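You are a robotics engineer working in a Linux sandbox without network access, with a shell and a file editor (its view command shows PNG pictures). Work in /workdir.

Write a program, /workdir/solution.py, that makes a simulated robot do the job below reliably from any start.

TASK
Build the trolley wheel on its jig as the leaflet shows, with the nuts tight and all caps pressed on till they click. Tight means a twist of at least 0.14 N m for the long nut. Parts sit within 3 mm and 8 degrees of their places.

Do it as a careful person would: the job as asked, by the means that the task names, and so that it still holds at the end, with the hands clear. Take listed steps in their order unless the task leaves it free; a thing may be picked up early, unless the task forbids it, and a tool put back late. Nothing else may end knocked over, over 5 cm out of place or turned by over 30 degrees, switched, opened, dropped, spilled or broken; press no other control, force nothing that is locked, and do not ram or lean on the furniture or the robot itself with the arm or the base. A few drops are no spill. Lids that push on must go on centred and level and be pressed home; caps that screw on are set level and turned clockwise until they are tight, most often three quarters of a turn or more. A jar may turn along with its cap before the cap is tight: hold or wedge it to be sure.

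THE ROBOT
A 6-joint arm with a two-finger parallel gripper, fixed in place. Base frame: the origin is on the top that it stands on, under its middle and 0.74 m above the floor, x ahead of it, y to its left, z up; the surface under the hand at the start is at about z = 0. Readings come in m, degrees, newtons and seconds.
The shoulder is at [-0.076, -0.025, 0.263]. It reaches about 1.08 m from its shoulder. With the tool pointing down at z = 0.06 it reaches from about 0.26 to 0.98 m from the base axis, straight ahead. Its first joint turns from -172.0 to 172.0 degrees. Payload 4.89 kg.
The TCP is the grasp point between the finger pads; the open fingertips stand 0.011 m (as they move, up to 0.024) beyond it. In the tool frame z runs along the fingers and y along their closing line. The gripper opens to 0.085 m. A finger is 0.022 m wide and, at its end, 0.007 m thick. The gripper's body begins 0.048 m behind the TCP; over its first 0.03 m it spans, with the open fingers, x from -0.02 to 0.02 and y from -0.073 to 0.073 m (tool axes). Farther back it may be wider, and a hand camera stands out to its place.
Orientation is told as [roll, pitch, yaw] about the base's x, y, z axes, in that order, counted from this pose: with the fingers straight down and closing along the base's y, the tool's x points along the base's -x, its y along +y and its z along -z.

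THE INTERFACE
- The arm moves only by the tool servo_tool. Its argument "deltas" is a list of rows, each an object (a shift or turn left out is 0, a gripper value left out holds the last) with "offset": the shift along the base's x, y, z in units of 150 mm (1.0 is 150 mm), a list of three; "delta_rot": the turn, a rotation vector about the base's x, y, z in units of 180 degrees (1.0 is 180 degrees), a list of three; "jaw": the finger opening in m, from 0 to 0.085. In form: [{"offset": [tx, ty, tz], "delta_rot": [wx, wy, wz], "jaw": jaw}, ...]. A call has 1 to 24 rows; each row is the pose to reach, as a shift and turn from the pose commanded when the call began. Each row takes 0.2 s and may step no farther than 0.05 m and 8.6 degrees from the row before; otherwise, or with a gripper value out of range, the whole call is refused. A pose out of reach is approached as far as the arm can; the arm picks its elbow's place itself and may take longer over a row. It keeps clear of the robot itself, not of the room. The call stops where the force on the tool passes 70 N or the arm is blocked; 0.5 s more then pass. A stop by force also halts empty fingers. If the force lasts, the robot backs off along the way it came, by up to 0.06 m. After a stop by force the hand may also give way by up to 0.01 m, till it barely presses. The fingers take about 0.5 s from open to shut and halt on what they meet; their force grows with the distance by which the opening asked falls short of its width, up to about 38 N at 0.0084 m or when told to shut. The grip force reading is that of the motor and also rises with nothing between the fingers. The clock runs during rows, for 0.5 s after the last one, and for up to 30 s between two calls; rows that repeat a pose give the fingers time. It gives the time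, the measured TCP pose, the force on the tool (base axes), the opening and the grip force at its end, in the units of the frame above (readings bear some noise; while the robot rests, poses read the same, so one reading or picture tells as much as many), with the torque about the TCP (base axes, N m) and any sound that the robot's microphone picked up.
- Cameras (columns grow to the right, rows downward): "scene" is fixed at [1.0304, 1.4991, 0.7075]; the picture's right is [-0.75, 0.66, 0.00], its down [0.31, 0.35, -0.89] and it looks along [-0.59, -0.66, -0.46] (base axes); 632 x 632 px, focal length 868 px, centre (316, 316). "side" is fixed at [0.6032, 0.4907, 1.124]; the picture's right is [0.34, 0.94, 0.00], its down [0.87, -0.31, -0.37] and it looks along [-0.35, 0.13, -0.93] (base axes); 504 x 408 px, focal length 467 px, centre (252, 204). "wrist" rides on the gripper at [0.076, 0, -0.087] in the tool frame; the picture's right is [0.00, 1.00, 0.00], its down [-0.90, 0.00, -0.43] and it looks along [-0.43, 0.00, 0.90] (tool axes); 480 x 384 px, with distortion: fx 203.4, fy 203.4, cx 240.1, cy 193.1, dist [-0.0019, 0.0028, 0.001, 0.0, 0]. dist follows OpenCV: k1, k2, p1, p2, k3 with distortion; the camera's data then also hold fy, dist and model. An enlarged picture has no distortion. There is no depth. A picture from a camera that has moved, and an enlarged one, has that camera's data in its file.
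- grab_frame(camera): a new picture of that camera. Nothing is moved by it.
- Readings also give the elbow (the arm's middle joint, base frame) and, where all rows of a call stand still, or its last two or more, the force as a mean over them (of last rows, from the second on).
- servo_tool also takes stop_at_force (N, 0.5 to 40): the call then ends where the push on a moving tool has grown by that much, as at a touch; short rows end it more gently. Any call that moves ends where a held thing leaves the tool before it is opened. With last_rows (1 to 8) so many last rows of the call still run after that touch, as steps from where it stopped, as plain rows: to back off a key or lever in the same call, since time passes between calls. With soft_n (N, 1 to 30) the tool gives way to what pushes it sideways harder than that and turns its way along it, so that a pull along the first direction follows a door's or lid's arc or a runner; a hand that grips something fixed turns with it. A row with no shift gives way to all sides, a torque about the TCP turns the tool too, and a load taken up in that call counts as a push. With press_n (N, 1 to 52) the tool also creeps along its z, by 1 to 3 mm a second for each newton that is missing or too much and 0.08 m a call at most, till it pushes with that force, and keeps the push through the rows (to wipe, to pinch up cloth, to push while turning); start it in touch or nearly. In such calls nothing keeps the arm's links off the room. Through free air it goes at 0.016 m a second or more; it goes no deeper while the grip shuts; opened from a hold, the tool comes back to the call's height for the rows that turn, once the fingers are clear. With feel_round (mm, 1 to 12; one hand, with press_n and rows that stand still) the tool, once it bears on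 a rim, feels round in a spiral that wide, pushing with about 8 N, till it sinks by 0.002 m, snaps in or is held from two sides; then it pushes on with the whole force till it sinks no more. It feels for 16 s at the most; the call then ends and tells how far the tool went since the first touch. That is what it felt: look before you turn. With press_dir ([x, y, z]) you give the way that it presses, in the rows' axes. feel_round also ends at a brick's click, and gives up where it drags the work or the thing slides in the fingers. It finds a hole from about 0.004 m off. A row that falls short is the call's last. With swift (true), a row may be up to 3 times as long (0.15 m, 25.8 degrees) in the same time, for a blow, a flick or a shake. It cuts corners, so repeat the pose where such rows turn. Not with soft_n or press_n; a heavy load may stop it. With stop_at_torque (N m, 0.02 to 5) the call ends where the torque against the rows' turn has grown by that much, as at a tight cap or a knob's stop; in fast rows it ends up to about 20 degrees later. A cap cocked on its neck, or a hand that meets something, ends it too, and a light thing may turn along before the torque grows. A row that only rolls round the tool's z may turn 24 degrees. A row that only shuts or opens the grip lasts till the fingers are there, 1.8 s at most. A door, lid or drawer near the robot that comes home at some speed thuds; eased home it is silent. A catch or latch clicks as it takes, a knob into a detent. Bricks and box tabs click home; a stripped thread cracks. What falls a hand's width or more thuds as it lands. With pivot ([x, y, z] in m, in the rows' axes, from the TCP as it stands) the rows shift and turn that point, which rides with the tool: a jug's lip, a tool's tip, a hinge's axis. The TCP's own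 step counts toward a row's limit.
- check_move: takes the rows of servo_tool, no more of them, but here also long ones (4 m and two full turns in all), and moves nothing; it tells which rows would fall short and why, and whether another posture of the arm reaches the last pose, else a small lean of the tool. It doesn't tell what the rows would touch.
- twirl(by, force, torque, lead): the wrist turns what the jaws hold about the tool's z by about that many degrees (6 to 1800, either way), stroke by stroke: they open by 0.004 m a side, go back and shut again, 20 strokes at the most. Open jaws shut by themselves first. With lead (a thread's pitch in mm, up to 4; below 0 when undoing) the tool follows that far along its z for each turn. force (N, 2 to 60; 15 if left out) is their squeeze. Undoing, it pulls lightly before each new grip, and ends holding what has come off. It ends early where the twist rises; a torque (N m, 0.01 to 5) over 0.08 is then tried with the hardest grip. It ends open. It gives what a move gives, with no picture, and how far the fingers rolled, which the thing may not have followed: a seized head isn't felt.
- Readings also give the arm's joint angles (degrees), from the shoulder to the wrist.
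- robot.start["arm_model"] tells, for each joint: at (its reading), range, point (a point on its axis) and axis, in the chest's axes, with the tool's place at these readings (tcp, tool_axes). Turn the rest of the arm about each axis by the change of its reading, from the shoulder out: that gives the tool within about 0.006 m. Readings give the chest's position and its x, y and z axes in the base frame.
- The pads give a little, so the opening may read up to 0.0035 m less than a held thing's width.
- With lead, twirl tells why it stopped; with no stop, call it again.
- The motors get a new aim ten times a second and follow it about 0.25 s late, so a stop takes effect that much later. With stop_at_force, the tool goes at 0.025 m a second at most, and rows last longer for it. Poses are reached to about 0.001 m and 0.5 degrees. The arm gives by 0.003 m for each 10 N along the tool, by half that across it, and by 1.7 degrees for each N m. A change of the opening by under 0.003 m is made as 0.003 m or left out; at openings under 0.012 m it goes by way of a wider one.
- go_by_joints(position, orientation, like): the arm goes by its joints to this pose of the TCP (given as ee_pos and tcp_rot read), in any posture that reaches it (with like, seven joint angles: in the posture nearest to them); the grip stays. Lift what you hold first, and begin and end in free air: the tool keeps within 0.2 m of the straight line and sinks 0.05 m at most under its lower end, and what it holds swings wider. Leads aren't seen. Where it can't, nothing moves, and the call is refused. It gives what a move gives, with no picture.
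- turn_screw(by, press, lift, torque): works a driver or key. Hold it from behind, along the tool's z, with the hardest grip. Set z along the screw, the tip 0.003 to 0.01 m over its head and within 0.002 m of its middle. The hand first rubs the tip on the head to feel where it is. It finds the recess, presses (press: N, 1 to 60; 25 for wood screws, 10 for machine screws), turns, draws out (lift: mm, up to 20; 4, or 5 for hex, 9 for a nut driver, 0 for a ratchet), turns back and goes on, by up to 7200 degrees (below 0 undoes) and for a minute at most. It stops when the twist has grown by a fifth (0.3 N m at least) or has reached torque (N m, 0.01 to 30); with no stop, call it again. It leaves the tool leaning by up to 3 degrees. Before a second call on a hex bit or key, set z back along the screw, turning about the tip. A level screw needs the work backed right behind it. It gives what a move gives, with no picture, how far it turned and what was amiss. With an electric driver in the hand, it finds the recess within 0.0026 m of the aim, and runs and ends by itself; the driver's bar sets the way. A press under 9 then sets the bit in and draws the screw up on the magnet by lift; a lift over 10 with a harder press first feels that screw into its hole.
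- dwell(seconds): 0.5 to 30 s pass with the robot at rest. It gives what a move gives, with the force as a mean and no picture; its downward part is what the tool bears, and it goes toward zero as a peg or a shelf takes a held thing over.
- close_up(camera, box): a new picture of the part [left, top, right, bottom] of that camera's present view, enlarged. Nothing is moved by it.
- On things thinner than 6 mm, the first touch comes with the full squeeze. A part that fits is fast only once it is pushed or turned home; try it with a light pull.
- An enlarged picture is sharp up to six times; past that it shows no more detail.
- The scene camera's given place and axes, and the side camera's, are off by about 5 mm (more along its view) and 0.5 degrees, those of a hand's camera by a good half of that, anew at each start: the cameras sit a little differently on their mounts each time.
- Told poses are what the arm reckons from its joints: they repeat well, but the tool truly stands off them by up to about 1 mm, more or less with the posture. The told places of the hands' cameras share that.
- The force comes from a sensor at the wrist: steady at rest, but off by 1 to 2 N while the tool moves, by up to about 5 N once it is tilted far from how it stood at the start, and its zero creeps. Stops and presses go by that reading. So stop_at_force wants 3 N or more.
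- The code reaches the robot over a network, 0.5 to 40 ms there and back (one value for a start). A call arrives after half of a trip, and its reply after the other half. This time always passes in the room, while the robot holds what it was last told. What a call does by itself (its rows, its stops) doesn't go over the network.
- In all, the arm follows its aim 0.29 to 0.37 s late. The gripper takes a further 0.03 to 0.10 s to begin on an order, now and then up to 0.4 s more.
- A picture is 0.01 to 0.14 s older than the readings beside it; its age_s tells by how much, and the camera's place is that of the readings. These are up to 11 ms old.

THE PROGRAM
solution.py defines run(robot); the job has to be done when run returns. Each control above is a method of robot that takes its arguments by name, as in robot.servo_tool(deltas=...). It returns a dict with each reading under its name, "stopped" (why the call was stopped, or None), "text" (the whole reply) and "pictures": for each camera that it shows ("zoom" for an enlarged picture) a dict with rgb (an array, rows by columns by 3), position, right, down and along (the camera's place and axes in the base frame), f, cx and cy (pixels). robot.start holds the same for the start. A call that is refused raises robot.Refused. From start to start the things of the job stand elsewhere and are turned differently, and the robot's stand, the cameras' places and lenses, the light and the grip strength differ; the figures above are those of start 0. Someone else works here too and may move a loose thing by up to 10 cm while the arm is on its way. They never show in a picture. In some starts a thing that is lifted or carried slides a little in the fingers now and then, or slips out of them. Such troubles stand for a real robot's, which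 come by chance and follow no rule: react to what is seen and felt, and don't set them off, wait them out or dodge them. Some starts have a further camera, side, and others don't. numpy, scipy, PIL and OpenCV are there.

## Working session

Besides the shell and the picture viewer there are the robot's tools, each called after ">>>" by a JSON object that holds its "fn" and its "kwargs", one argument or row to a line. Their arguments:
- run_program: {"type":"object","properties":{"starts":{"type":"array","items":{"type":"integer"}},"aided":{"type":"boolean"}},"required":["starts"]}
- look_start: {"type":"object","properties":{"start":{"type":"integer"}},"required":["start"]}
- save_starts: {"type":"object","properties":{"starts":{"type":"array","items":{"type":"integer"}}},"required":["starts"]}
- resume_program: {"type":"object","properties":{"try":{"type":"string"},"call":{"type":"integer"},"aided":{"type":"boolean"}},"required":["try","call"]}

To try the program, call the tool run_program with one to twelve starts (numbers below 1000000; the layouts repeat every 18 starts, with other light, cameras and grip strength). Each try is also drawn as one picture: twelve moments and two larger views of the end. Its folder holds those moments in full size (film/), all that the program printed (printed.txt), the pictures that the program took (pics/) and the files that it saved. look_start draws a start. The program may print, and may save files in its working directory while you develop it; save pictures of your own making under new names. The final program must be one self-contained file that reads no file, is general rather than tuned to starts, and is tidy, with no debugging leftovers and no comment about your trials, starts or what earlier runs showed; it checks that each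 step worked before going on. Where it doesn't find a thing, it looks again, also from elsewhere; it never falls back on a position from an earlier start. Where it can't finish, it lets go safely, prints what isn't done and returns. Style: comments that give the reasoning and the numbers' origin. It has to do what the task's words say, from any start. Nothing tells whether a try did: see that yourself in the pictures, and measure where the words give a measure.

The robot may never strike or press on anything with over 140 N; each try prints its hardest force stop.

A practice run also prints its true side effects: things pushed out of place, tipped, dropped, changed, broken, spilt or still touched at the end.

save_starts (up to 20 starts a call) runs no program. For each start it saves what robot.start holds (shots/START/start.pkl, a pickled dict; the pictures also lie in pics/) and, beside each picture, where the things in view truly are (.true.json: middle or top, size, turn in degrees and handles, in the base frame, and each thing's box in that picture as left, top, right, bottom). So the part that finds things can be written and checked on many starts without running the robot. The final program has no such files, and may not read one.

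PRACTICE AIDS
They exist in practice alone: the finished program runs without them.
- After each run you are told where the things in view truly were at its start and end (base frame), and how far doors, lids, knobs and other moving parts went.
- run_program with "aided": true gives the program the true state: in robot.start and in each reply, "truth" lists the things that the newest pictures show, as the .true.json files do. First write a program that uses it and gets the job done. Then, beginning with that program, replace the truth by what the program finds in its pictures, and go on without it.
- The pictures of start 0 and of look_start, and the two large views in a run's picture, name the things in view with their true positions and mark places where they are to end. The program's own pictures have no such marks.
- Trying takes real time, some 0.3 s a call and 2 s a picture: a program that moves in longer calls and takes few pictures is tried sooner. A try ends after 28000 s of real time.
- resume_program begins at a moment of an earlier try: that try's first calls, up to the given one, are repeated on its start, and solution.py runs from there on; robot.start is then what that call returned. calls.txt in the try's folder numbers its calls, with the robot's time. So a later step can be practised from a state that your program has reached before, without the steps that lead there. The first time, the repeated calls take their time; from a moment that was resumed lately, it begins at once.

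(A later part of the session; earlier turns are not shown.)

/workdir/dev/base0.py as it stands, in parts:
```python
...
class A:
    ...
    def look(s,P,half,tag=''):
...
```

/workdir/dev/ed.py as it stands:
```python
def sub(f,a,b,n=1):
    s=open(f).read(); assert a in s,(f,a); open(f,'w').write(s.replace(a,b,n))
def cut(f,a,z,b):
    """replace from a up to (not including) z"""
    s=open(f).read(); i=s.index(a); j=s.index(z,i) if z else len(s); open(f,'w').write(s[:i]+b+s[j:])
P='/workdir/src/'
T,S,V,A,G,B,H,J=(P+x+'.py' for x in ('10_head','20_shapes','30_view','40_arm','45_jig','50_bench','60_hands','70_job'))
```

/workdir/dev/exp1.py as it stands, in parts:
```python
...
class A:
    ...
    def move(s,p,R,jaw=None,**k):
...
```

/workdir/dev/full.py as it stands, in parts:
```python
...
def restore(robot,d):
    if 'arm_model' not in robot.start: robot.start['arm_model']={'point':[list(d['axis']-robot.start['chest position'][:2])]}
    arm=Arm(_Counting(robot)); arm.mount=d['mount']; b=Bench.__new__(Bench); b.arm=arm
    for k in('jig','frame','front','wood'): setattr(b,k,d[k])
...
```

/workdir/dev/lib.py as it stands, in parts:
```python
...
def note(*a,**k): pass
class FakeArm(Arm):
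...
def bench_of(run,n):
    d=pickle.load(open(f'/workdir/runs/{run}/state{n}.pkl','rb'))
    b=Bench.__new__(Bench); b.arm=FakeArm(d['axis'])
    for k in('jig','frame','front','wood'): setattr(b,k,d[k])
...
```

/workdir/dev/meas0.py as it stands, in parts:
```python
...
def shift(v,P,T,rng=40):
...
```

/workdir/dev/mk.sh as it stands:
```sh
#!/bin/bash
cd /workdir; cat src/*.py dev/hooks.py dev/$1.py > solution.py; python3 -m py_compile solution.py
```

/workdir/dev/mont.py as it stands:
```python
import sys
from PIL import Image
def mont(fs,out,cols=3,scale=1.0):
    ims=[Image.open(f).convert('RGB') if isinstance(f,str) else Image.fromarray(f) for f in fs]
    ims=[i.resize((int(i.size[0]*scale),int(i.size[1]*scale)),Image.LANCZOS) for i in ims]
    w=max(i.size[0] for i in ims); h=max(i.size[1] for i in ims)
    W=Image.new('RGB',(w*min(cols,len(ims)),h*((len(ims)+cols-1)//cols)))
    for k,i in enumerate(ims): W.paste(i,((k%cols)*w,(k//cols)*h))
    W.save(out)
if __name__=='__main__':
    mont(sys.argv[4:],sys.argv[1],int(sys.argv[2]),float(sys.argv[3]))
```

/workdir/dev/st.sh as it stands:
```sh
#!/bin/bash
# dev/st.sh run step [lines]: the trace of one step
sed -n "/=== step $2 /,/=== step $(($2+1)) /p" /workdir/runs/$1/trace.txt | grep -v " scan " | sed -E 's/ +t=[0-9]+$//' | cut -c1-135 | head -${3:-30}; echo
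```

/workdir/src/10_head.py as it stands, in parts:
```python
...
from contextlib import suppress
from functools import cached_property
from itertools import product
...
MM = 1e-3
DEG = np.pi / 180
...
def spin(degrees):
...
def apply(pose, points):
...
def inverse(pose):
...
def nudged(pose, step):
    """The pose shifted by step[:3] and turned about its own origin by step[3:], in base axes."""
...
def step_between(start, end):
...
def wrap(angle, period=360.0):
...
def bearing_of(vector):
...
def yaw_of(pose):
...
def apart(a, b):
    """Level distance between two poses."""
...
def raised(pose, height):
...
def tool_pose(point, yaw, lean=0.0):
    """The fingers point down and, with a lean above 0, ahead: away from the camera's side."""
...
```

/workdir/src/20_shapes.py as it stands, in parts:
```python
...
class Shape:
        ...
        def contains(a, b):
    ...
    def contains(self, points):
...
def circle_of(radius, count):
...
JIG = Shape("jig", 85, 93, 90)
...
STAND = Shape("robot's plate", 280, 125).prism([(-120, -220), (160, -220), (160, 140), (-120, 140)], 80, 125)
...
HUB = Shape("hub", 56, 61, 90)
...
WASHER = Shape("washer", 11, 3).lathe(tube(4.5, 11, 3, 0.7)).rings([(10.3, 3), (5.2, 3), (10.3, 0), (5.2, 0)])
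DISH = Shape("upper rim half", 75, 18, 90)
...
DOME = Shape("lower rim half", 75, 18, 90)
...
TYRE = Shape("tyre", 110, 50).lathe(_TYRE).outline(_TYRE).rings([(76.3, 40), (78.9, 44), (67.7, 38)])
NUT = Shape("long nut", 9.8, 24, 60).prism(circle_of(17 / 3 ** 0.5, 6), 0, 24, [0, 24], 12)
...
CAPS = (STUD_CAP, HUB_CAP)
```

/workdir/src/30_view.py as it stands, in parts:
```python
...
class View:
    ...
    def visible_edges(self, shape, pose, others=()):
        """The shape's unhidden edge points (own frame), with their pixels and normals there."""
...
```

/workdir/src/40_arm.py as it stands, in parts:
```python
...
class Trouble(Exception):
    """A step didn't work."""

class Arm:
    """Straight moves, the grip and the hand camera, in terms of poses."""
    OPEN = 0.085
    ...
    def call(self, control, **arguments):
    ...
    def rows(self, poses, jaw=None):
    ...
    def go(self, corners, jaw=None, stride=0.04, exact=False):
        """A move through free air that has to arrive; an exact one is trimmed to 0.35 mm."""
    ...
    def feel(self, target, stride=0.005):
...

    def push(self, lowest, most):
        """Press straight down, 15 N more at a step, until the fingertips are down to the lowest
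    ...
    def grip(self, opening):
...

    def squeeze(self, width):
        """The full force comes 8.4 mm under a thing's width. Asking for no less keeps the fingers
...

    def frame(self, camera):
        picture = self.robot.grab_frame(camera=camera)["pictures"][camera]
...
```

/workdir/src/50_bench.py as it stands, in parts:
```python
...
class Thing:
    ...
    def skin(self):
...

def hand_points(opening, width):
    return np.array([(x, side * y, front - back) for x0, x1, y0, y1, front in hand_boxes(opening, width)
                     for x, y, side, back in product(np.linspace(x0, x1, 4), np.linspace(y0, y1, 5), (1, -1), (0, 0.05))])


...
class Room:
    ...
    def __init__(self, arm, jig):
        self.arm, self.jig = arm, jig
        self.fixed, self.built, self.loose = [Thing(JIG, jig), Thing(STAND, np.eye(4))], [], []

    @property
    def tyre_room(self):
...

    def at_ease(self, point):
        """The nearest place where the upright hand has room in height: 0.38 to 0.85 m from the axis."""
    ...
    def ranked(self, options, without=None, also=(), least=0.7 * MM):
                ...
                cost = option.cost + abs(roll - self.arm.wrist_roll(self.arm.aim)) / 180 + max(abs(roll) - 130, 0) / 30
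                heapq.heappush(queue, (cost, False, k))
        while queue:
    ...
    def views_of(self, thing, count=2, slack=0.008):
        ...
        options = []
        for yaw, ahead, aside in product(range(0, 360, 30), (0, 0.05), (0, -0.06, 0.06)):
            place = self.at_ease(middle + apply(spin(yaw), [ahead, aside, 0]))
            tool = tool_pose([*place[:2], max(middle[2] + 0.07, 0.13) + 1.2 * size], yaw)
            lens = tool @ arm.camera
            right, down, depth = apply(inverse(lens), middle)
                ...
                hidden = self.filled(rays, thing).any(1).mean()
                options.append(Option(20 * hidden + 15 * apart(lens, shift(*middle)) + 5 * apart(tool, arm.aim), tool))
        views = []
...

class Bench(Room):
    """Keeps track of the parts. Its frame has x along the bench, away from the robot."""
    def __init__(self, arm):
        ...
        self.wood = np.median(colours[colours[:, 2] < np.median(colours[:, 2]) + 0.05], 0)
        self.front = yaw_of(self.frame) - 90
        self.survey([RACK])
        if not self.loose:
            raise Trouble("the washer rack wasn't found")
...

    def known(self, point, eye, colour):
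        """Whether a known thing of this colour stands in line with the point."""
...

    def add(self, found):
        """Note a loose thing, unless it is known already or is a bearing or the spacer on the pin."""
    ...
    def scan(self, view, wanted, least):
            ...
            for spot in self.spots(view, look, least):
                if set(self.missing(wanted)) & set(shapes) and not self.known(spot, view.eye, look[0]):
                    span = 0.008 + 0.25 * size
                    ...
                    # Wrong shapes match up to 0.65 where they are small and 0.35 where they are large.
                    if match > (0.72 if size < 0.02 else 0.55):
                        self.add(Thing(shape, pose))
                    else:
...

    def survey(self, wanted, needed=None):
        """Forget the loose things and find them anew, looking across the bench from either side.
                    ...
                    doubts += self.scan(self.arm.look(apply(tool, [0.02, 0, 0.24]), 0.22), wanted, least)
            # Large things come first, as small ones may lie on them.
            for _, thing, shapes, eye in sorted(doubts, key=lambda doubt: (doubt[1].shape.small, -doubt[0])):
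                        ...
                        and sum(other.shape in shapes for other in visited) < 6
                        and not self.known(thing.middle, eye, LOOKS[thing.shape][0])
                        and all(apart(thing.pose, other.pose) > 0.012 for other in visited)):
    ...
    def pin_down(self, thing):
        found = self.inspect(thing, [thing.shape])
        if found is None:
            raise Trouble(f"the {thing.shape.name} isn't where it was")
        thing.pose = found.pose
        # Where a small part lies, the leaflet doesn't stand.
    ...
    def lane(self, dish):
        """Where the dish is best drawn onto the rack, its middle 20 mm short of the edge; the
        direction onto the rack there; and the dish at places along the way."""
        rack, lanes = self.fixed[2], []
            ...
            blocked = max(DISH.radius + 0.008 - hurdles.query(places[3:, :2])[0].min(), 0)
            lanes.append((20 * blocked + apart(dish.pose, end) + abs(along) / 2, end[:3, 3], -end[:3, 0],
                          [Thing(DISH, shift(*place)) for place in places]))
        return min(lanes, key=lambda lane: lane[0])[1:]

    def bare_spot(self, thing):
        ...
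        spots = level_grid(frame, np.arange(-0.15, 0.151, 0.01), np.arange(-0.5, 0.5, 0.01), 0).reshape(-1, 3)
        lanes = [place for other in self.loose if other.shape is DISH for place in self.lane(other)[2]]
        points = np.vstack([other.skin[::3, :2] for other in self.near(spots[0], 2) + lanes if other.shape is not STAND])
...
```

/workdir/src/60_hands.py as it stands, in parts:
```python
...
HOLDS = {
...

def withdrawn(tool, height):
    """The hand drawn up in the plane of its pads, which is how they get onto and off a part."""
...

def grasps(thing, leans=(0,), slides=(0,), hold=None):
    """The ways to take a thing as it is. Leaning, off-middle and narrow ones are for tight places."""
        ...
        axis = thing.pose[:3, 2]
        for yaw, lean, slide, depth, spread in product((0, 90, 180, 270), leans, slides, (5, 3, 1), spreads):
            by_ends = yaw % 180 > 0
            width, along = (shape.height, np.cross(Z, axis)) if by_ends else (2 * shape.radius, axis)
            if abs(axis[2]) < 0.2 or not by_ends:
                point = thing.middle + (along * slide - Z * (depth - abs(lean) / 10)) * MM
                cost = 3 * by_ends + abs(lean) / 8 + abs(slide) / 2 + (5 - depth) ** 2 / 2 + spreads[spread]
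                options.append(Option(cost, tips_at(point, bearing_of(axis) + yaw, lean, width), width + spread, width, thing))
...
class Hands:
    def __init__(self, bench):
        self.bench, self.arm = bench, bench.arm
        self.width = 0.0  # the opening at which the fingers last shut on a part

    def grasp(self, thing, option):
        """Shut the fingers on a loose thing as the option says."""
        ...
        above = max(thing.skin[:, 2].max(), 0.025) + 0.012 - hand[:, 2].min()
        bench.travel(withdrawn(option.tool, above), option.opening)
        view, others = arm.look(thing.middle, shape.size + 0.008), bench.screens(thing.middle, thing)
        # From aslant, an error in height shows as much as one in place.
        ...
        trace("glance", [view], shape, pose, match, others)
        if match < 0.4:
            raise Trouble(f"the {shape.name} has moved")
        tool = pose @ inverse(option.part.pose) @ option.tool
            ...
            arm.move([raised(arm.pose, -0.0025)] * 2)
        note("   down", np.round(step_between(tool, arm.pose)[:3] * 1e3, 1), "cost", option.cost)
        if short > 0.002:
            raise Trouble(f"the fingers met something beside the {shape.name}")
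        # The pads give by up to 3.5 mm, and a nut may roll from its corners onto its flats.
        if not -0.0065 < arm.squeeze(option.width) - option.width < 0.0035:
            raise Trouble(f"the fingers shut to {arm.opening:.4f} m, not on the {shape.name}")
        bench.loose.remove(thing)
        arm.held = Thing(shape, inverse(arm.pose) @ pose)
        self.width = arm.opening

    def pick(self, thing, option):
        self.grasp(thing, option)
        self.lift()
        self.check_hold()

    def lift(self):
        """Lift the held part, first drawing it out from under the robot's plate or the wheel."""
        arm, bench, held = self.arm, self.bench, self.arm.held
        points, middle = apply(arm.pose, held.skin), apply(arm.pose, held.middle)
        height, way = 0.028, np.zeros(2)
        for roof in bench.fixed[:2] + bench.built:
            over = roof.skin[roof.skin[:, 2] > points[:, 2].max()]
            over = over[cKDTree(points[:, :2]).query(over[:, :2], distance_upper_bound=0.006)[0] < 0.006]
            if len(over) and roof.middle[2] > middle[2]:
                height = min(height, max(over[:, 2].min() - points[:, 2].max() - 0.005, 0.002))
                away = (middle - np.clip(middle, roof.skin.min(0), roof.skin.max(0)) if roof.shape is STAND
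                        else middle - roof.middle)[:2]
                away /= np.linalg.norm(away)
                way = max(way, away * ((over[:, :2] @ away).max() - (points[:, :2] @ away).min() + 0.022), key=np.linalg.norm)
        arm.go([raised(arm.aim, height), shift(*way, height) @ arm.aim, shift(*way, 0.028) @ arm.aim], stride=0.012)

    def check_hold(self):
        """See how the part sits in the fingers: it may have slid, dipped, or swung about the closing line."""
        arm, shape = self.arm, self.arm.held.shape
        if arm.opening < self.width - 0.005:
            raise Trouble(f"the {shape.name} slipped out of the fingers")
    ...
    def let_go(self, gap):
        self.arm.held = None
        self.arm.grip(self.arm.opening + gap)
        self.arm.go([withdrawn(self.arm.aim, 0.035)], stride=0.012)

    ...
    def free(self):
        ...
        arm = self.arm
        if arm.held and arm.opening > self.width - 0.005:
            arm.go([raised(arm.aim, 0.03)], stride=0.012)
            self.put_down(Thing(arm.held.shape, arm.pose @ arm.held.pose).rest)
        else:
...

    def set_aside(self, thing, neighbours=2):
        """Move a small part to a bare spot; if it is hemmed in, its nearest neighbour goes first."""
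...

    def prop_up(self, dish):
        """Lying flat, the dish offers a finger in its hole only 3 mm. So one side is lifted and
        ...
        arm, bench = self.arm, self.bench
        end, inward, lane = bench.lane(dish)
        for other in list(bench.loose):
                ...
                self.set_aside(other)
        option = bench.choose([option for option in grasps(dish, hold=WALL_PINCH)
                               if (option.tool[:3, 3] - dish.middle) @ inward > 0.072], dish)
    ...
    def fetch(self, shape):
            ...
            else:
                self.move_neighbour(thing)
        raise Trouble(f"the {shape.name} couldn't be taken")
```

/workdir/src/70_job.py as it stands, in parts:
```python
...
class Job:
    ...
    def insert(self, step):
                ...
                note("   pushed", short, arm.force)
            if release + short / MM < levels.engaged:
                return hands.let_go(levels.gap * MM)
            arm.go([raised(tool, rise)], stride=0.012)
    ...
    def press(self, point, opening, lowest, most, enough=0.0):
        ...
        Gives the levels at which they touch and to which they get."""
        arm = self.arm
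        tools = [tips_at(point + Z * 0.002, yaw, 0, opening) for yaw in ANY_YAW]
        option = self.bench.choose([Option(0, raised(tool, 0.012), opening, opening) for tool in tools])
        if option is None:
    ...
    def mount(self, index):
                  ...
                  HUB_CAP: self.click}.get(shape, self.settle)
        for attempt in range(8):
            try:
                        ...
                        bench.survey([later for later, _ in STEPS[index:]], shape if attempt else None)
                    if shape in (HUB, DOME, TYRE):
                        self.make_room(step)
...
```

```bash
cd /workdir/dev; python3 - <<'E'
from ed import *
# ---- arm
cut(A,"    def squeeze(self, width):","    def frame(self",'''    def squeeze(self, width, bite=FULL_BITE):
        return self.grip(width - bite)

''')
sub(A,'''class Arm:
''','''# The full force comes 8.4 mm under a thing's width. Asking for no less keeps the fingers from
# snapping shut, and shoving the work aside, if they slip.
FULL_BITE = 0.0095


class Arm:
''')
sub(A,'''    def push(self, lowest, most):''','''    def feel_round(self):
        """Bearing on a rim, feel round for the way in, and sink as far as a light push goes."""
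        self.call("servo_tool", deltas=self.rows([self.aim] * 2), press_n=8, press_dir=[0, 0, -1], feel_round=3)
        self.aim = self.pose

    def push(self, lowest, most):''')
# ---- room
sub(B,'''def hand_points(opening, width):
    return np.array([(x, side * y, front - back) for x0, x1, y0, y1, front in hand_boxes(opening, width)
                     for x, y, side, back in product(np.linspace(x0, x1, 4), np.linspace(y0, y1, 5), (1, -1), (0, 0.05))])
''','''@lru_cache
def hand_points(opening, width):
    return np.array([(x, side * y, front - back) for x0, x1, y0, y1, front in hand_boxes(opening, width)
                     for x, y in product(np.linspace(x0, x1, 4), np.linspace(y0, y1, 5))
                     for side, back in product((1, -1), np.linspace(0, 0.05, 4))])
''')
sub(B,'''        self.fixed, self.built, self.loose = [Thing(JIG, jig), Thing(STAND, np.eye(4))], [], []
''','''        self.fixed, self.built, self.loose = [Thing(JIG, jig), Thing(STAND, np.eye(4))], [], []
        self.tried = []  # the hand's poses at all grasps so far
''')
sub(B,'''    def at_ease(self, point):''','''    def roofs(self, points):
        """The jig, robot's plate and wheel parts that stand over any of these points or within 5 mm
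        of that: each with the pairs of a point and a point of the thing above it."""
        tree, found = cKDTree(points[:, :2]), []
        for roof in self.fixed[:2] + self.built:
            pairs = tree.sparse_distance_matrix(cKDTree(roof.skin[:, :2]), 0.005, output_type="ndarray")
            under, over = points[pairs["i"]], roof.skin[pairs["j"]]
            above = over[:, 2] > np.maximum(under[:, 2], 0.03)
            if above.any():
                found.append((roof, under[above], over[above]))
        return found

    def withdrawn(self, tool, opening, height):
        """The hand drawn up in the plane of its pads, which is how they get onto and off a part.
        From under a roof it goes back along the fingers, the way that is known to be clear."""
        hand = hand_points(opening, opening)
        if not self.roofs(apply(tool, hand)):
            up = Z - tool[:3, 1] * tool[2, 1]
            return shift(*up * height / up[2]) @ tool
        steps = (tool @ shift(z=-distance) for distance in np.arange(height / -tool[2, 2], 0.4, 0.01))
        return next(back for back in steps if not self.roofs(apply(back, hand)))

    def at_ease(self, point):''')
sub(B,'''                heapq.heappush(queue, (cost, False, k))''','''                # A grasp that is wanted a second time has failed before, so another is to be preferred.
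                cost += 6 * sum(np.linalg.norm((tool - option.tool)[:3, 3]) < 0.006 and abs(tool[:, 1] @ option.tool[:, 1]) > 0.95
                                for tool in self.tried if option.part)
                heapq.heappush(queue, (cost, False, k))''')
sub(B,'''        for yaw, ahead, aside in product(range(0, 360, 30), (0, 0.05), (0, -0.06, 0.06)):
            place = self.at_ease(middle + apply(spin(yaw), [ahead, aside, 0]))
            tool = tool_pose([*place[:2], max(middle[2] + 0.07, 0.13) + 1.2 * size], yaw)
''','''        for yaw, (ahead, lean), aside in product(range(0, 360, 30), ((0, 0), (0.05, 0), (-0.08, 30)), (0, -0.06, 0.06)):
            place = self.at_ease(middle + apply(spin(yaw), [ahead, aside, 0]))
            tool = tool_pose([*place[:2], max(middle[2] + 0.07, 0.13) + 1.2 * size], yaw, lean)
''')
sub(B,'''                options.append(Option(20 * hidden + 15 * apart(lens, shift(*middle)) + 5 * apart(tool, arm.aim), tool))''',
'''                cost = 20 * hidden + lean / 10 + 15 * apart(lens, shift(*middle)) + 5 * apart(tool, arm.aim)
                options.append(Option(cost, tool))''')
sub(T,"import cached_property","import cached_property, lru_cache")
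# ---- bench
cut(B,"    def known(self, point, eye, colour):","    def add(self",'''    def known(self, point, eye, shape):
        """Whether a known thing accounts for the colour of this shape in line with the point."""
        colour, sight = LOOKS[shape][0], (point - eye) / np.linalg.norm(point - eye)
        line = point - sight * np.arange(0.16, -0.02, -0.001)[:, None]
        for thing in self.loose + self.built:
            if LOOKS[thing.shape][0] == colour and np.linalg.norm(np.cross(thing.middle - eye, sight)) < 0.9 * thing.shape.size:
                hits = thing.shape.contains(apply(inverse(thing.pose), line))
                covered = hits.any() and self.filled(line[:hits.argmax()], thing).any()
                if thing.shape.small or not covered:
                    return True
        return False

''')
sub(B,"not self.known(spot, view.eye, look[0])","not self.known(spot, view.eye, shapes[0])")
sub(B,"not self.known(thing.middle, eye, LOOKS[thing.shape][0])","not self.known(thing.middle, eye, thing.shape)")
sub(B,'''                    if match > (0.72 if size < 0.02 else 0.55):
''','''                    if match > (0.72 if shape.small else 0.55) and not any(
                            wrong.shape is shape and apart(wrong.pose, pose) < size for wrong in self.refuted):
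''')
sub(B,'''        self.front = yaw_of(self.frame) - 90
''','''        self.front = yaw_of(self.frame) - 90
        self.refuted = []  # things that a close look didn't bear out
''')
sub(B,'''        if found is None:
            raise Trouble(f"the {thing.shape.name} isn't''','''        if found is None:
            self.refuted.append(thing)
            raise Trouble(f"the {thing.shape.name} isn't''')
cut(B,"    def survey(self","            # Large things come first",'''    def outlooks(self, stops):
        """The hand at these places along the bench, looking across it from one side or the other."""
        return [tool_pose(self.at_ease(apply(self.frame, [along, -0.04 * side, 0.24])), yaw_of(self.frame) + 90 * side)
                for along, side in stops]

    def peeks(self):
        """The hand leaning in from all round the wheel, to see under it."""
        for yaw in range(0, 360, 60) if len(self.built) > 2 else ():
            option = self.choose([Option(abs(aside), tool_pose(apply(self.frame @ spin(yaw + aside), [-0.16, 0, 0.15]),
                                                               yaw_of(self.frame) + yaw + aside, 30)) for aside in (0, -20, 20)])
            if option:
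                yield option.tool

    def survey(self, wanted, needed=None):
        """Forget the loose things and find them anew. While one that is needed is missing, a second
        round looks from elsewhere and follows fainter leads, and a third looks under the wheel."""
        self.loose = []
        for least, tools in ((0.35, self.outlooks(((0, 1), (0.3, 1), (-0.15, 1), (-0.1, -1), (0.1, -1), (0.3, -1)))),
                             (0.12, self.outlooks(((0.2, -1), (0, -1), (-0.05, 1), (0.15, 1), (0.4, 1)))), (0.12, self.peeks())):
            doubts, visited = [], []
            for tool in tools:
                if not self.missing(wanted):
                    return
                with suppress(Trouble):
                    self.travel(tool, self.arm.OPEN)
                    doubts += self.scan(self.arm.look(apply(tool, [0.02, 0, 0.24]), 0.22), wanted, least)
''')
sub(B,'''            lanes.append((20 * blocked + apart(dish.pose, end) + abs(along) / 2, end[:3, 3], -end[:3, 0],
                          [Thing(DISH, shift(*place)) for place in places]))
        return min(lanes, key=lambda lane: lane[0])[1:]''','''            in_way = [thing for thing in self.loose if thing.shape.small and np.linalg.norm(
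                (places - thing.middle)[:, :2], axis=1).min() < DISH.radius + thing.shape.size + 0.004]
            cost = 20 * blocked + apart(dish.pose, end) + abs(along) / 2 + 0.04 * len(in_way)
            lanes.append(Lane(cost, places, -end[:3, 0], in_way))
        return min(lanes, key=lambda lane: lane.cost)''')
sub(B,'''        """Where the dish is best drawn onto the rack, its middle 20 mm short of the edge; the
        direction onto the rack there; and the dish at places along the way."""''','''        """How the dish is best drawn onto the rack, until its middle is 20 mm short of the edge."""''')
sub(B,"lanes = [place for other in self.loose if other.shape is DISH for place in self.lane(other)[2]]",
      "lanes = [Thing(DISH, shift(*place)) for other in self.loose if other.shape is DISH for place in self.lane(other).places]")
sub(B,'''class Bench(Room):''','''# The dish's places along a way, the direction onto the rack at its end, and the small parts on it.
Lane = namedtuple("Lane", "cost places inward in_way")


class Bench(Room):''')
# ---- hands
cut(H,"def withdrawn(tool, height):","def grasps(","")
sub(H,"(5, 3, 1), spreads):","(5, 3, 0), spreads):")
sub(H,'''            if abs(axis[2]) < 0.2 or not by_ends:
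''','''            # Only flat, upright ends hold without the tips getting below the middle.
            if (abs(axis[2]) < 0.2 and (depth or shape not in CAPS)) if by_ends else depth:
''')
sub(H,"(5 - depth) ** 2 / 2 + spreads","(5 - depth) * (1 if by_ends else 2) + spreads")
sub(H,'''        self.width = 0.0  # the opening at which the fingers last shut on a part
''','''        self.width = 0.0  # the opening at which the fingers last shut on a part
        self.empty = 0.0  # and the one under which that part is gone
''')
sub(H,'''        bench.travel(withdrawn(option.tool, above), option.opening)
''','''        start = bench.withdrawn(option.tool, option.opening, above)
        bench.tried.append(option.tool)
        bench.travel(start, option.opening)
''')
cut(H,'''        if match < 0.4:
            raise Trouble(f"the {shape.name} has moved")''','''        note("   down"''','''        if len(view.visible_edges(*option.part, others)[0]) < 0.4 * len(view.visible_edges(*option.part)[0]):
            pose = option.part.pose  # too much of it is hidden from here
        elif match < 0.4:
            raise Trouble(f"the {shape.name} has moved")
        start, tool = (pose @ inverse(option.part.pose) @ planned for planned in (start, option.tool))
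        arm.go([start], exact=True)
        short = arm.feel(tool)
        if shape in (DISH, WASHER) and short < 0.002 and bench.filled(hand - Z * 0.002, thing).any():
            # These are gripped right at the ground, so the tips have to bear on it as they shut:
            # with 5 N for the dish and with 20 N, or they ride up on its chamfer, for a washer.
            arm.feel(raised(tool, -0.006))
            arm.call("servo_tool", deltas=arm.rows([pressed := raised(arm.pose, -0.01 if shape is WASHER else -0.0025)] * 2))
            arm.aim = pressed
''')
cut(H,"        # The pads give by up to 3.5 mm","        bench.loose.remove(thing)",'''        bite = 0.004 if shape is WASHER else FULL_BITE  # the full force squeezes a washer out of the tips
        # The pads give by up to 3.5 mm, and a nut may roll from its corners onto its flats.
        if not -0.68 * bite < arm.squeeze(option.width, bite) - option.width < 0.0035:
            raise Trouble(f"the fingers shut to {arm.opening:.4f} m, not on the {shape.name}")
''')
sub(H,'''        self.width = arm.opening

''','''        self.width, self.empty = arm.opening, max(arm.opening - 0.005, option.width - 0.68 * bite)

''')
cut(H,"    def lift(self):","    def check_hold",'''    def lift(self):
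        """Lift the held part, first drawing it and the fingers out from under any roof."""
        arm, held, start = self.arm, self.arm.held, self.arm.pose
        points, middle = apply(start, np.vstack([held.skin, hand_points(self.width, self.width)])), apply(start, held.middle)
        height, way = 0.028, np.zeros(2)
        for roof, under, over in self.bench.roofs(points) if middle[2] < 0.045 else ():
            height = np.clip((over - under)[:, 2].min() - 0.003, 0.002, height)
            away = (middle - np.clip(middle, roof.skin.min(0), roof.skin.max(0)) if roof.shape is STAND
                    else middle - roof.middle)[:2]
            away /= np.linalg.norm(away)
            way = max(way, away * ((over[:, :2] @ away).max() - (under[:, :2] @ away).min() + 0.022), key=np.linalg.norm)
        arm.go([raised(start, height), shift(*way, height) @ start, shift(*way, 0.028) @ start], stride=0.012)

''')
s=open(H).read().replace("arm.opening < self.width - 0.005","arm.opening < self.empty").replace("arm.opening > self.width - 0.005","arm.opening > self.empty"); open(H,'w').write(s)
sub(H,'''        self.arm.held = None
        self.arm.grip(self.arm.opening + gap)
        self.arm.go([withdrawn(self.arm.aim, 0.035)], stride=0.012)''','''        arm = self.arm
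        arm.held = None
        arm.go([self.bench.withdrawn(arm.aim, arm.grip(arm.opening + gap), 0.035)], stride=0.012)''')
sub(H,"            arm.go([raised(arm.aim, 0.03)], stride=0.012)\n            self.put_down(","            self.lift()\n            self.put_down(")
cut(H,"    def set_aside(self","    def prop_up",'''    def set_aside(self, thing, depth=2):
        """Move a small part to a bare spot. If it is hemmed in, a loose neighbour goes first (to
        this depth), or else the part is dragged clear."""
        self.uncover(thing)
        hold = HOLDS[thing.shape]
        hold = hold._replace(levels=(*hold.levels, hold.levels[0] + thing.shape.height / MM / 4))
        for _ in range(8):
            option = (self.bench.choose(grasps(thing, (0, -30, 25, 38, -50), (0, -4, 4, -8, 8), hold), thing) or self.bench.choose(
                grasps(thing, slides=range(-8, 9), hold=hold._replace(spread=6, yaws=range(0, 360, 5))
                       if thing.shape is not NUT else hold._replace(spread=6)), thing))
            if option:
                self.pick(thing, option)
                return self.put_down(thing.rest)
            if not (depth and self.move_neighbour(thing, depth - 1)):
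                self.drag(thing)
            self.bench.pin_down(thing)
        raise Trouble(f"the fingers can't get at the {thing.shape.name}")

    def move_neighbour(self, thing, depth=1):
        """Set the nearest small part beside this thing aside, if there is one."""
        others = [other for other in self.bench.near(thing.middle, thing.shape.size + 0.03, thing)
                  if other in self.bench.loose and other.shape.small]
        if others:
            nearest = min(others, key=lambda other: np.linalg.norm(other.middle - thing.middle))
            self.bench.pin_down(nearest)
            self.set_aside(nearest, depth)
        return bool(others)

    def way_out(self, thing):
        """The level shift and turn that take a hemmed-in part to where the fingers have more room."""
        bench, middle = self.bench, thing.middle
        out = (middle - bench.jig[:3, 3]) * [1, 1, 0]
        if bench.built and np.linalg.norm(out) < 0.064 and middle[2] > 0.06:
            # In the wheel they only fit midway between two studs, 47 mm out, closing across the radius.
            yaw = bearing_of(out) + wrap(yaw_of(bench.built[0].pose) + 45 - bearing_of(out), 90)
            twist = wrap(yaw - bearing_of(thing.pose[:3, 2]), 90 if thing.shape in CAPS else 180) * (thing.rest == 90)
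            return np.r_[apply(spin(yaw), X * 0.047) - out, Z * twist * DEG]
        points = np.vstack([other.skin for other in bench.near(middle, 1, thing)])
        hurdles = cKDTree(points[points[:, 2] > middle[2] - 0.005] * [1, 1, 0.3])
        ways_out = np.pad(circle_of(0.025, 24), ((0, 0), (0, 4)))
        return max(ways_out, key=lambda way: hurdles.query(np.linspace(middle, middle + 2 * way[:3], 8) * [1, 1, 0.3])[0].sum())

    def drag(self, thing):
        """Bear on a part with the shut fingertips, with about 5 N, and draw it along."""
        arm, bench, way = self.arm, self.bench, self.way_out(thing)
        top = shift(*thing.middle[:2], thing.skin[:, 2].max())
        halfway, carry = (nudged(top, way * share) @ inverse(top) for share in (0.5, 1))
        options = [Option(abs(lean) / 8 + np.hypot(*offset) / 2, top @ shift(*offset * MM) @ tips_at(np.zeros(3), yaw, lean, 0)
                          @ shift(x=-0.011 * np.sign(lean)), 0, 0)
                   for yaw, lean, offset in product(ANY_YAW, (0, 38, -50), (np.zeros(2), *circle_of(6, 8)))]
        # It needn't get all the way, but the fingers should have room for as much of it as may be.
        for there in (halfway, carry):
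            clear = bench.ranked([option._replace(tool=there @ option.tool) for option in options], thing)
            options = [option._replace(tool=inverse(there) @ option.tool, cost=option.cost - 20) for option in clear] + options
        option = bench.choose(options, thing)
        if option is None:
            raise Trouble(f"the fingers can't get at the {thing.shape.name}")
        bench.travel(bench.withdrawn(option.tool, 0, 0.02), 0, exact=True)
        if arm.feel(option.tool @ shift(z=0.004)) < 0.008:
            pressed = raised(arm.pose, -0.0025)
            arm.move([pressed] * 2)
            arm.move([halfway @ pressed, carry @ pressed], stride=0.003, stop_at_force=10)
        note("   drag", np.round(way[:2] * 1e3, 1), round(way[5] / DEG), "cost", option.cost, arm.force)
        arm.go([bench.withdrawn(arm.aim, 0, 0.03)], stride=0.012)

''')
cut(H,"        end, inward, lane = bench.lane(dish)","        option = bench.choose([option for option in grasps(dish",'''        _, (*_, end), inward, in_way = bench.lane(dish)
        for other in in_way:
            if other in bench.loose:
                bench.pin_down(other)
                self.set_aside(other)
''')
sub(H,'''            else:
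                self.move_neighbour(thing)
''','''            elif not self.move_neighbour(thing):
                break
''')
# ---- job
sub(J,'''            if release + short / MM < levels.engaged:
''','''            elif shape.small and release + short / MM > levels.engaged:
                arm.feel_round()
                short = (arm.pose - tool)[2, 3]
                note("   felt round", np.round(step_between(tool, arm.pose)[:3] * 1e3, 1))
            if release + short / MM < levels.engaged:
''')
sub(J,"if shape in (HUB, DOME, TYRE):","if not shape.small:")
sub(J,"for attempt in range(8):","for attempt in range(12):")
s=open('/workdir/dev/hooks.py').read().replace("b=Bench.__new__(Bench); b.arm=arm","b=Bench.__new__(Bench); b.arm=arm; b.tried=[]; b.refuted=[]"); open('/workdir/dev/hooks.py','w').write(s)
s=open('/workdir/dev/lib.py').read().replace("b.arm=FakeArm(d['axis'])","b.arm=FakeArm(d['axis']); b.tried=[]; b.refuted=[]"); open('/workdir/dev/lib.py','w').write(s)
E
cd ..; dev/res.sh 042_start25 14 goon
```

```text
=== step 14 long nut clock 2509 call 1500
2184 3608.8 s servo_tool
```

>>> {"fn": "resume_program", "kwargs": {
  "try": "042_start25",
  "call": 1500
}}

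```text
start 25: the program ran to its end; ended at 2509 s after 1 calls; force stops 0; side effects: none; picture: runs/046_start25/film.png
truly, at the start (base frame, m): studded hub middle [0.097, 0.606, 0.031], turned 168.0 degrees; sealed bearing middle [0.082, 0.458, 0.004], turned 37.0 degrees; sealed bearing middle [0.347, 0.583, 0.004], turned -163.0 degrees; spacer tube middle [0.395, 0.354, 0.009], turned 157.0 degrees; rim half middle [0.128, 0.915, 0.009], turned 101.0 degrees; rim half middle [0.336, 0.933, 0.009], turned 116.0 degrees; solid tyre middle [0.119, 0.233, 0.025], turned 91.0 degrees; flat washer middle [0.367, 0.653, 0.019], turned 90.0 degrees; flat washer middle [0.319, 0.653, 0.019], turned 90.0 degrees; flat washer middle [0.271, 0.653, 0.019], turned 90.0 degrees; flat washer middle [0.223, 0.653, 0.019], turned 90.0 degrees; long nut middle [0.339, 0.786, 0.009], turned -83.0 degrees; stud cap middle [0.147, 0.717, 0.009], turned -82.0 degrees; long nut middle [0.317, 0.349, 0.009], turned -19.0 degrees; stud cap middle [0.276, 0.577, 0.009], turned -153.0 degrees; long nut middle [0.345, 0.453, 0.009], turned -91.0 degrees
truly, at the end (base frame, m): studded hub middle [0.2, 0.5, 0.077], turned 176.0 degrees; sealed bearing middle [0.2, 0.5, 0.056], turned 27.0 degrees; sealed bearing middle [0.2, 0.5, 0.082], turned -124.0 degrees; spacer tube middle [0.2, 0.5, 0.069], turned -172.0 degrees; rim half middle [0.199, 0.5, 0.058], turned 86.0 degrees; rim half middle [0.199, 0.5, 0.076], turned 86.0 degrees; solid tyre middle [0.199, 0.5, 0.067], turned 96.0 degrees; flat washer middle [0.171, 0.534, 0.071], turned -22.0 degrees; flat washer middle [0.166, 0.472, 0.071], turned 67.0 degrees; flat washer middle [0.233, 0.529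, 0.071], turned 45.0 degrees; flat washer middle [0.229, 0.467, 0.072], turned 68.0 degrees; long nut middle [0.171, 0.533, 0.085], turned 48.0 degrees; stud cap middle [0.147, 0.717, 0.009], turned -82.0 degrees; long nut middle [0.166, 0.471, 0.085], turned -11.0 degrees; stud cap middle [0.069, 0.81, 0.009], turned -153.0 degrees; long nut middle [0.233, 0.529, 0.085], turned -10.0 degrees
[0 t0] ranked(options, without, **terms):
                  ~~~~~~~~~~~^^^^^^^^^^^^^^^^^^^^^^^^^^^
  File "solution.py", line 884, in ranked
    for tool in self.tried if option.part)
                ^^^^^^^^^^
AttributeError: 'Bench' object has no attribute 'tried'
```

```bash
cd /workdir; dev/st.sh 046_start25 14 16; grep feel_round runs/046_start25/moves.txt | cut -c1-300
```

```text
=== step 14 long nut clock 0 call 1
Traceback (most recent call last):
  File "solution.py", line 1965, in guarded
    try: f(*a); print('finished')
         ~^^^^
  File "solution.py", line 1972, in test
    def test(job): job.done=FIRST; job.build()
                                   ~~~~~~~~~^^
  File "solution.py", line 1869, in build
    self.mount(self.done)
    ~~~~~~~~~~^^^^^^^^^^^
  File "solution.py", line 1959, in _m
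    note(f'=== step {i} {STEPS[i][0].name} clock {_T[0]:.0f} call {_CALLS[0]}'); _mount(self,i)
                                                                                 ~~~~~~^^^^^^^^
  File "solution.py", line 1819, in mount
    self.hands.fetch(shape)
grep: runs/046_start25/moves.txt: No such file or directory
```

```bash
cd /workdir; sed -i 's/b=Bench.__new__(Bench); b.arm=arm$/b=Bench.__new__(Bench); b.arm=arm; b.tried=[]; b.refuted=[]/' dev/full.py; grep -c tried dev/full.py; dev/res.sh 042_start25 14 goon
```

```text
1
=== step 14 long nut clock 2509 call 1500
2184 3608.8 s servo_tool
```

>>> {"fn": "resume_program", "kwargs": {
  "try": "042_start25",
  "call": 1500
}}

```text
start 25: the program ran to its end; ended at 3265 s after 427 calls; force stops 0; side effects: none; picture: runs/047_start25/film.png
truly, at the start (base frame, m): studded hub middle [0.097, 0.606, 0.031], turned 168.0 degrees; sealed bearing middle [0.082, 0.458, 0.004], turned 37.0 degrees; sealed bearing middle [0.347, 0.583, 0.004], turned -163.0 degrees; spacer tube middle [0.395, 0.354, 0.009], turned 157.0 degrees; rim half middle [0.128, 0.915, 0.009], turned 101.0 degrees; rim half middle [0.336, 0.933, 0.009], turned 116.0 degrees; solid tyre middle [0.119, 0.233, 0.025], turned 91.0 degrees; flat washer middle [0.367, 0.653, 0.019], turned 90.0 degrees; flat washer middle [0.319, 0.653, 0.019], turned 90.0 degrees; flat washer middle [0.271, 0.653, 0.019], turned 90.0 degrees; flat washer middle [0.223, 0.653, 0.019], turned 90.0 degrees; long nut middle [0.339, 0.786, 0.009], turned -83.0 degrees; stud cap middle [0.147, 0.717, 0.009], turned -82.0 degrees; long nut middle [0.317, 0.349, 0.009], turned -19.0 degrees; stud cap middle [0.276, 0.577, 0.009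], turned -153.0 degrees; long nut middle [0.345, 0.453, 0.009], turned -91.0 degrees
truly, at the end (base frame, m): studded hub middle [0.2, 0.5, 0.077], turned 179.0 degrees; sealed bearing middle [0.2, 0.5, 0.082], turned -124.0 degrees; rim half middle [0.199, 0.5, 0.076], turned 89.0 degrees; solid tyre middle [0.199, 0.5, 0.067], turned 100.0 degrees; flat washer middle [0.169, 0.532, 0.071], turned -19.0 degrees; flat washer middle [0.168, 0.47, 0.071], turned 70.0 degrees; flat washer middle [0.231, 0.469, 0.071], turned 72.0 degrees; long nut middle [0.169, 0.532, 0.085], turned 51.0 degrees; stud cap middle [0.168, 0.469, 0.107], turned -113.0 degrees; long nut middle [0.168, 0.469, 0.085], turned -11.0 degrees; stud cap middle [0.23, 0.469, 0.107], turned 137.0 degrees; long nut middle [0.231, 0.531, 0.085], turned -10.0 degrees; stud cap middle [0.231, 0.531, 0.107], turned -32.0 degrees; long nut middle [0.23, 0.469, 0.085], turned -3.0 degrees; stud cap middle [0.169, 0.532, 0.107], turned 52.0 degrees; centre cap middle [0.2, 0.5, 0.09], turned -17.0 degrees
[73 t3183] Trying again: the hub cap isn't where it was.
[85 t3265] finished
```

```bash
cd /workdir; dev/st.sh 047_start25 14 16; grep feel_round runs/047_start25/moves.txt | cut -c1-300 | head -4
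```

```text
=== step 14 long nut clock 0 call 1
  [0] inspect long nut [115.8, 873.1, 8.5] yaw 10.9 tilt 90.0 m=0.93
  [2] glance long nut [116.2, 873.1, 8.3] yaw 11.0 tilt 90.0 m=0.99
   down [ 0.3 -0.5 -0.5] cost 0.15768283778469538
  [3] held long nut [115.5, 873.6, 36.3] yaw 53.5 tilt 89.9 m=0.99
   held d [-0.4  0.7  0.1] rot [ 0.   0.1 -0. ] w 19.6
  [4] held long nut [227.5, 467.5, 114.4] yaw -89.1 tilt 0.2 m=0.99
   held d [ 0.3 -0.   0.1] rot [-0.   0.2 -0. ] w 19.6
   insert long nut short 0.0 err [0. 0. 0.] [-0.6 -0.1 -0.5] [ 0.4 -1.8 -1.2]
  [5] on long nut [227.5, 467.8, 80.2] yaw -268.9 tilt 0.3 m=0.92
   on: colour 0.84 depth 0.6 off 0.5
  [7] wheel hub [199.0, 500.7, 45.5] yaw 40.9 tilt 0.0 m=0.87
  [8] on long nut [227.9, 467.3, 77.0] yaw -269.1 tilt 0.3 m=0.98
   on: colour 0.83 depth 1.4 off 0.1
  [10] wheel hub [199.1, 500.7, 45.5] yaw 40.9 tilt 0.0 m=0.85
  [11] on long nut [227.9, 467.3, 74.8] yaw -269.1 tilt 0.3 m=0.97

[41] 2970.0 #208 servo n=2 ['press_n', 'press_dir', 'feel_round'] jaw=None p=[230.8, 533.0, 128.8] r=[-0.1, 1.3, 0.4] F=[-0.7, -0.8, 0.4] M=[0.07, -0.03, 0.01] w=0.0168 stopped in row 2: it sank and bears again, or is held from t
[50] 3034.4 #256 servo n=2 ['press_n', 'press_dir', 'feel_round'] jaw=None p=[167.0, 469.0, 128.5] r=[-1.0, 0.8, 89.9] F=[0.0, 0.8, 0.4] M=[0.11, -0.06, 0.02] w=0.0168 stopped in row 2: it sank and bears again, or is held from t
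[68] 3147.2 #343 servo n=2 ['press_n', 'press_dir', 'feel_round'] jaw=None p=[231.7, 469.7, 127.8] r=[-0.5, 3.0, 5.1] F=[-1.4, -0.8, 3.0] M=[0.07, -0.06, 0.0] w=0.0168 stopped in row 2: it sank and bears again, or is held from t
```

```bash
cd /workdir; grep "insert\|felt\| on stud\|press touch" runs/047_start25/trace.txt | cut -c1-130; for p in "stud cap" washer; do for f in runs/042*/trace.txt; do grep "insert $p" $f | sed 's/.*short //' | awk '{printf "%s ", $1} END {print ""}'; done; done
```

```text
   insert long nut short 0.0 err [0. 0. 0.] [-0.6 -0.1 -0.5] [ 0.4 -1.8 -1.2]
   insert stud cap short 7.8 err [ 0. -0.  0.] [0.3 0.3 7.8] [-0.8 -0.2  0.1]
   felt round [0.4 1.1 1.6]
  [41] on stud cap [229.9, 533.1, 99.1] yaw 45.5 tilt 0.3 m=0.92  t=21
   press touch 116.2 level 114.3 snap
   insert stud cap short 7.2 err [0.5 0.6 0. ] [ 0.5 -0.5  7.2] [ 0.3 -0.2 -0.2]
   felt round [-1.3 -0.6  1.1]
  [50] on stud cap [167.1, 469.6, 99.0] yaw 45.4 tilt 0.3 m=0.92  t=23
   press touch 116.1 level 114.4 snap
   insert stud cap short 2.4 err [-0.4  0.2  0. ] [0.1 0.3 2.4] [-0.5 -0.3  1.7]
  [59] on stud cap [167.9, 531.9, 99.2] yaw 45.5 tilt 0.1 m=0.91  t=26
   press touch 116.2 level 114.8 snap
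   insert stud cap short 8.3 err [-0.3  0.2  0. ] [0.  0.1 8.3] [-0.4 -0.4  0.6]
   felt round [-0.6 -0.6  1.8]
  [68] on stud cap [229.5, 469.6, 98.9] yaw 45.5 tilt 0.2 m=0.95  t=28
   press touch 116.0 level 114.7 snap
   insert hub cap short 2.0 err [-0.1 -0.2  0. ] [-0.   0.5  1.9] [-0.1 -0.7  0.3]
   press touch 102.9 level 101.6 snap
1.6 0.0 2.3 1.6 
7.9 7.9 9.0 8.7 2.4 7.5 1.9 0.0 2.0 
1.5 1.6 1.7 1.6 
2.1 1.7 7.7 8.9 9.0 9.4 9.2 2.4 1.2 

1.1 2.6 2.4 7.7 7.9 9.1 9.3 2.4 
1.5 1.2 7.9 2.1 1.8 
7.6 8.0 8.1 8.9 8.9 2.5 2.2 1.7 2.3 
2.3 1.2 0.0 2.1 
2.8 8.6 9.3 9.5 9.0 9.1 3.4 2.5 2.4 
1.2 1.0 2.9 8.1 2.5 
2.0 2.0 2.3 1.5 
0.0 0.0 0.0 0.0 
0.0 0.0 0.0 0.0 
22.3 0.0 0.0 22.1 0.0 0.0 
0.0 0.0 0.0 0.0 
0.0 0.0 0.0 
0.0 0.0 0.0 0.0 
0.0 0.0 0.0 0.0 
0.0 0.0 0.0 0.0 
0.0 0.0 0.0 0.0 
0.0 0.0 0.0 0.0 
0.0 0.0 0.0 0.0 
0.0 0.0 0.0 0.0 
```

```bash
cd /workdir; cat > dev/stress_tail.py <<'E'
_rng=[None]; _dropped=set(); _insert=Job.insert; _go=Arm.go; _ARMED=[None]
def _ins(self,step):
    if _rng[0] is None: _rng[0]=np.random.default_rng(int(abs(self.bench.jig[0,3])*1e9)%100000)
    if self.done not in _dropped and _rng[0].random()<(P_SMALL if step[0].small else P_BIG): _ARMED[0]=_rng[0].uniform(*RANGE)
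    _dropped.add(self.done); return _insert(self,step)
def _g(self,corners,*a,**k):
    if _ARMED[0] is None: return _go(self,corners,*a,**k)
    d,_ARMED[0]=_ARMED[0],None
    n=max([i for i,c in enumerate(corners) if apart(c,corners[-1])>d],default=0)
    _go(self,corners[:n+1]); name=self.held.shape.name; at=apply(self.pose,self.held.middle); self.grip(self.opening+0.008); self.held=None
    self.call('dwell',seconds=1.5)
    raise Trouble('TESTDROP %s r=%.0f'%(name,np.linalg.norm((at-_JOB[0].bench.jig[:3,3])[:2])*1e3))
Job.insert=_ins; Arm.go=_g
_p2=print
def print(*a):
    if 'TESTDROP' in str(a[0]): note('####',*a)
    else: _p2(*a)
E
(cat dev/full.py dev/stress_tail.py; echo 'P_SMALL,P_BIG,RANGE=0.4,0.0,(0.0,0.13)') > dev/stress.py; dev/mk.sh stress
```

```text
(no output)
```

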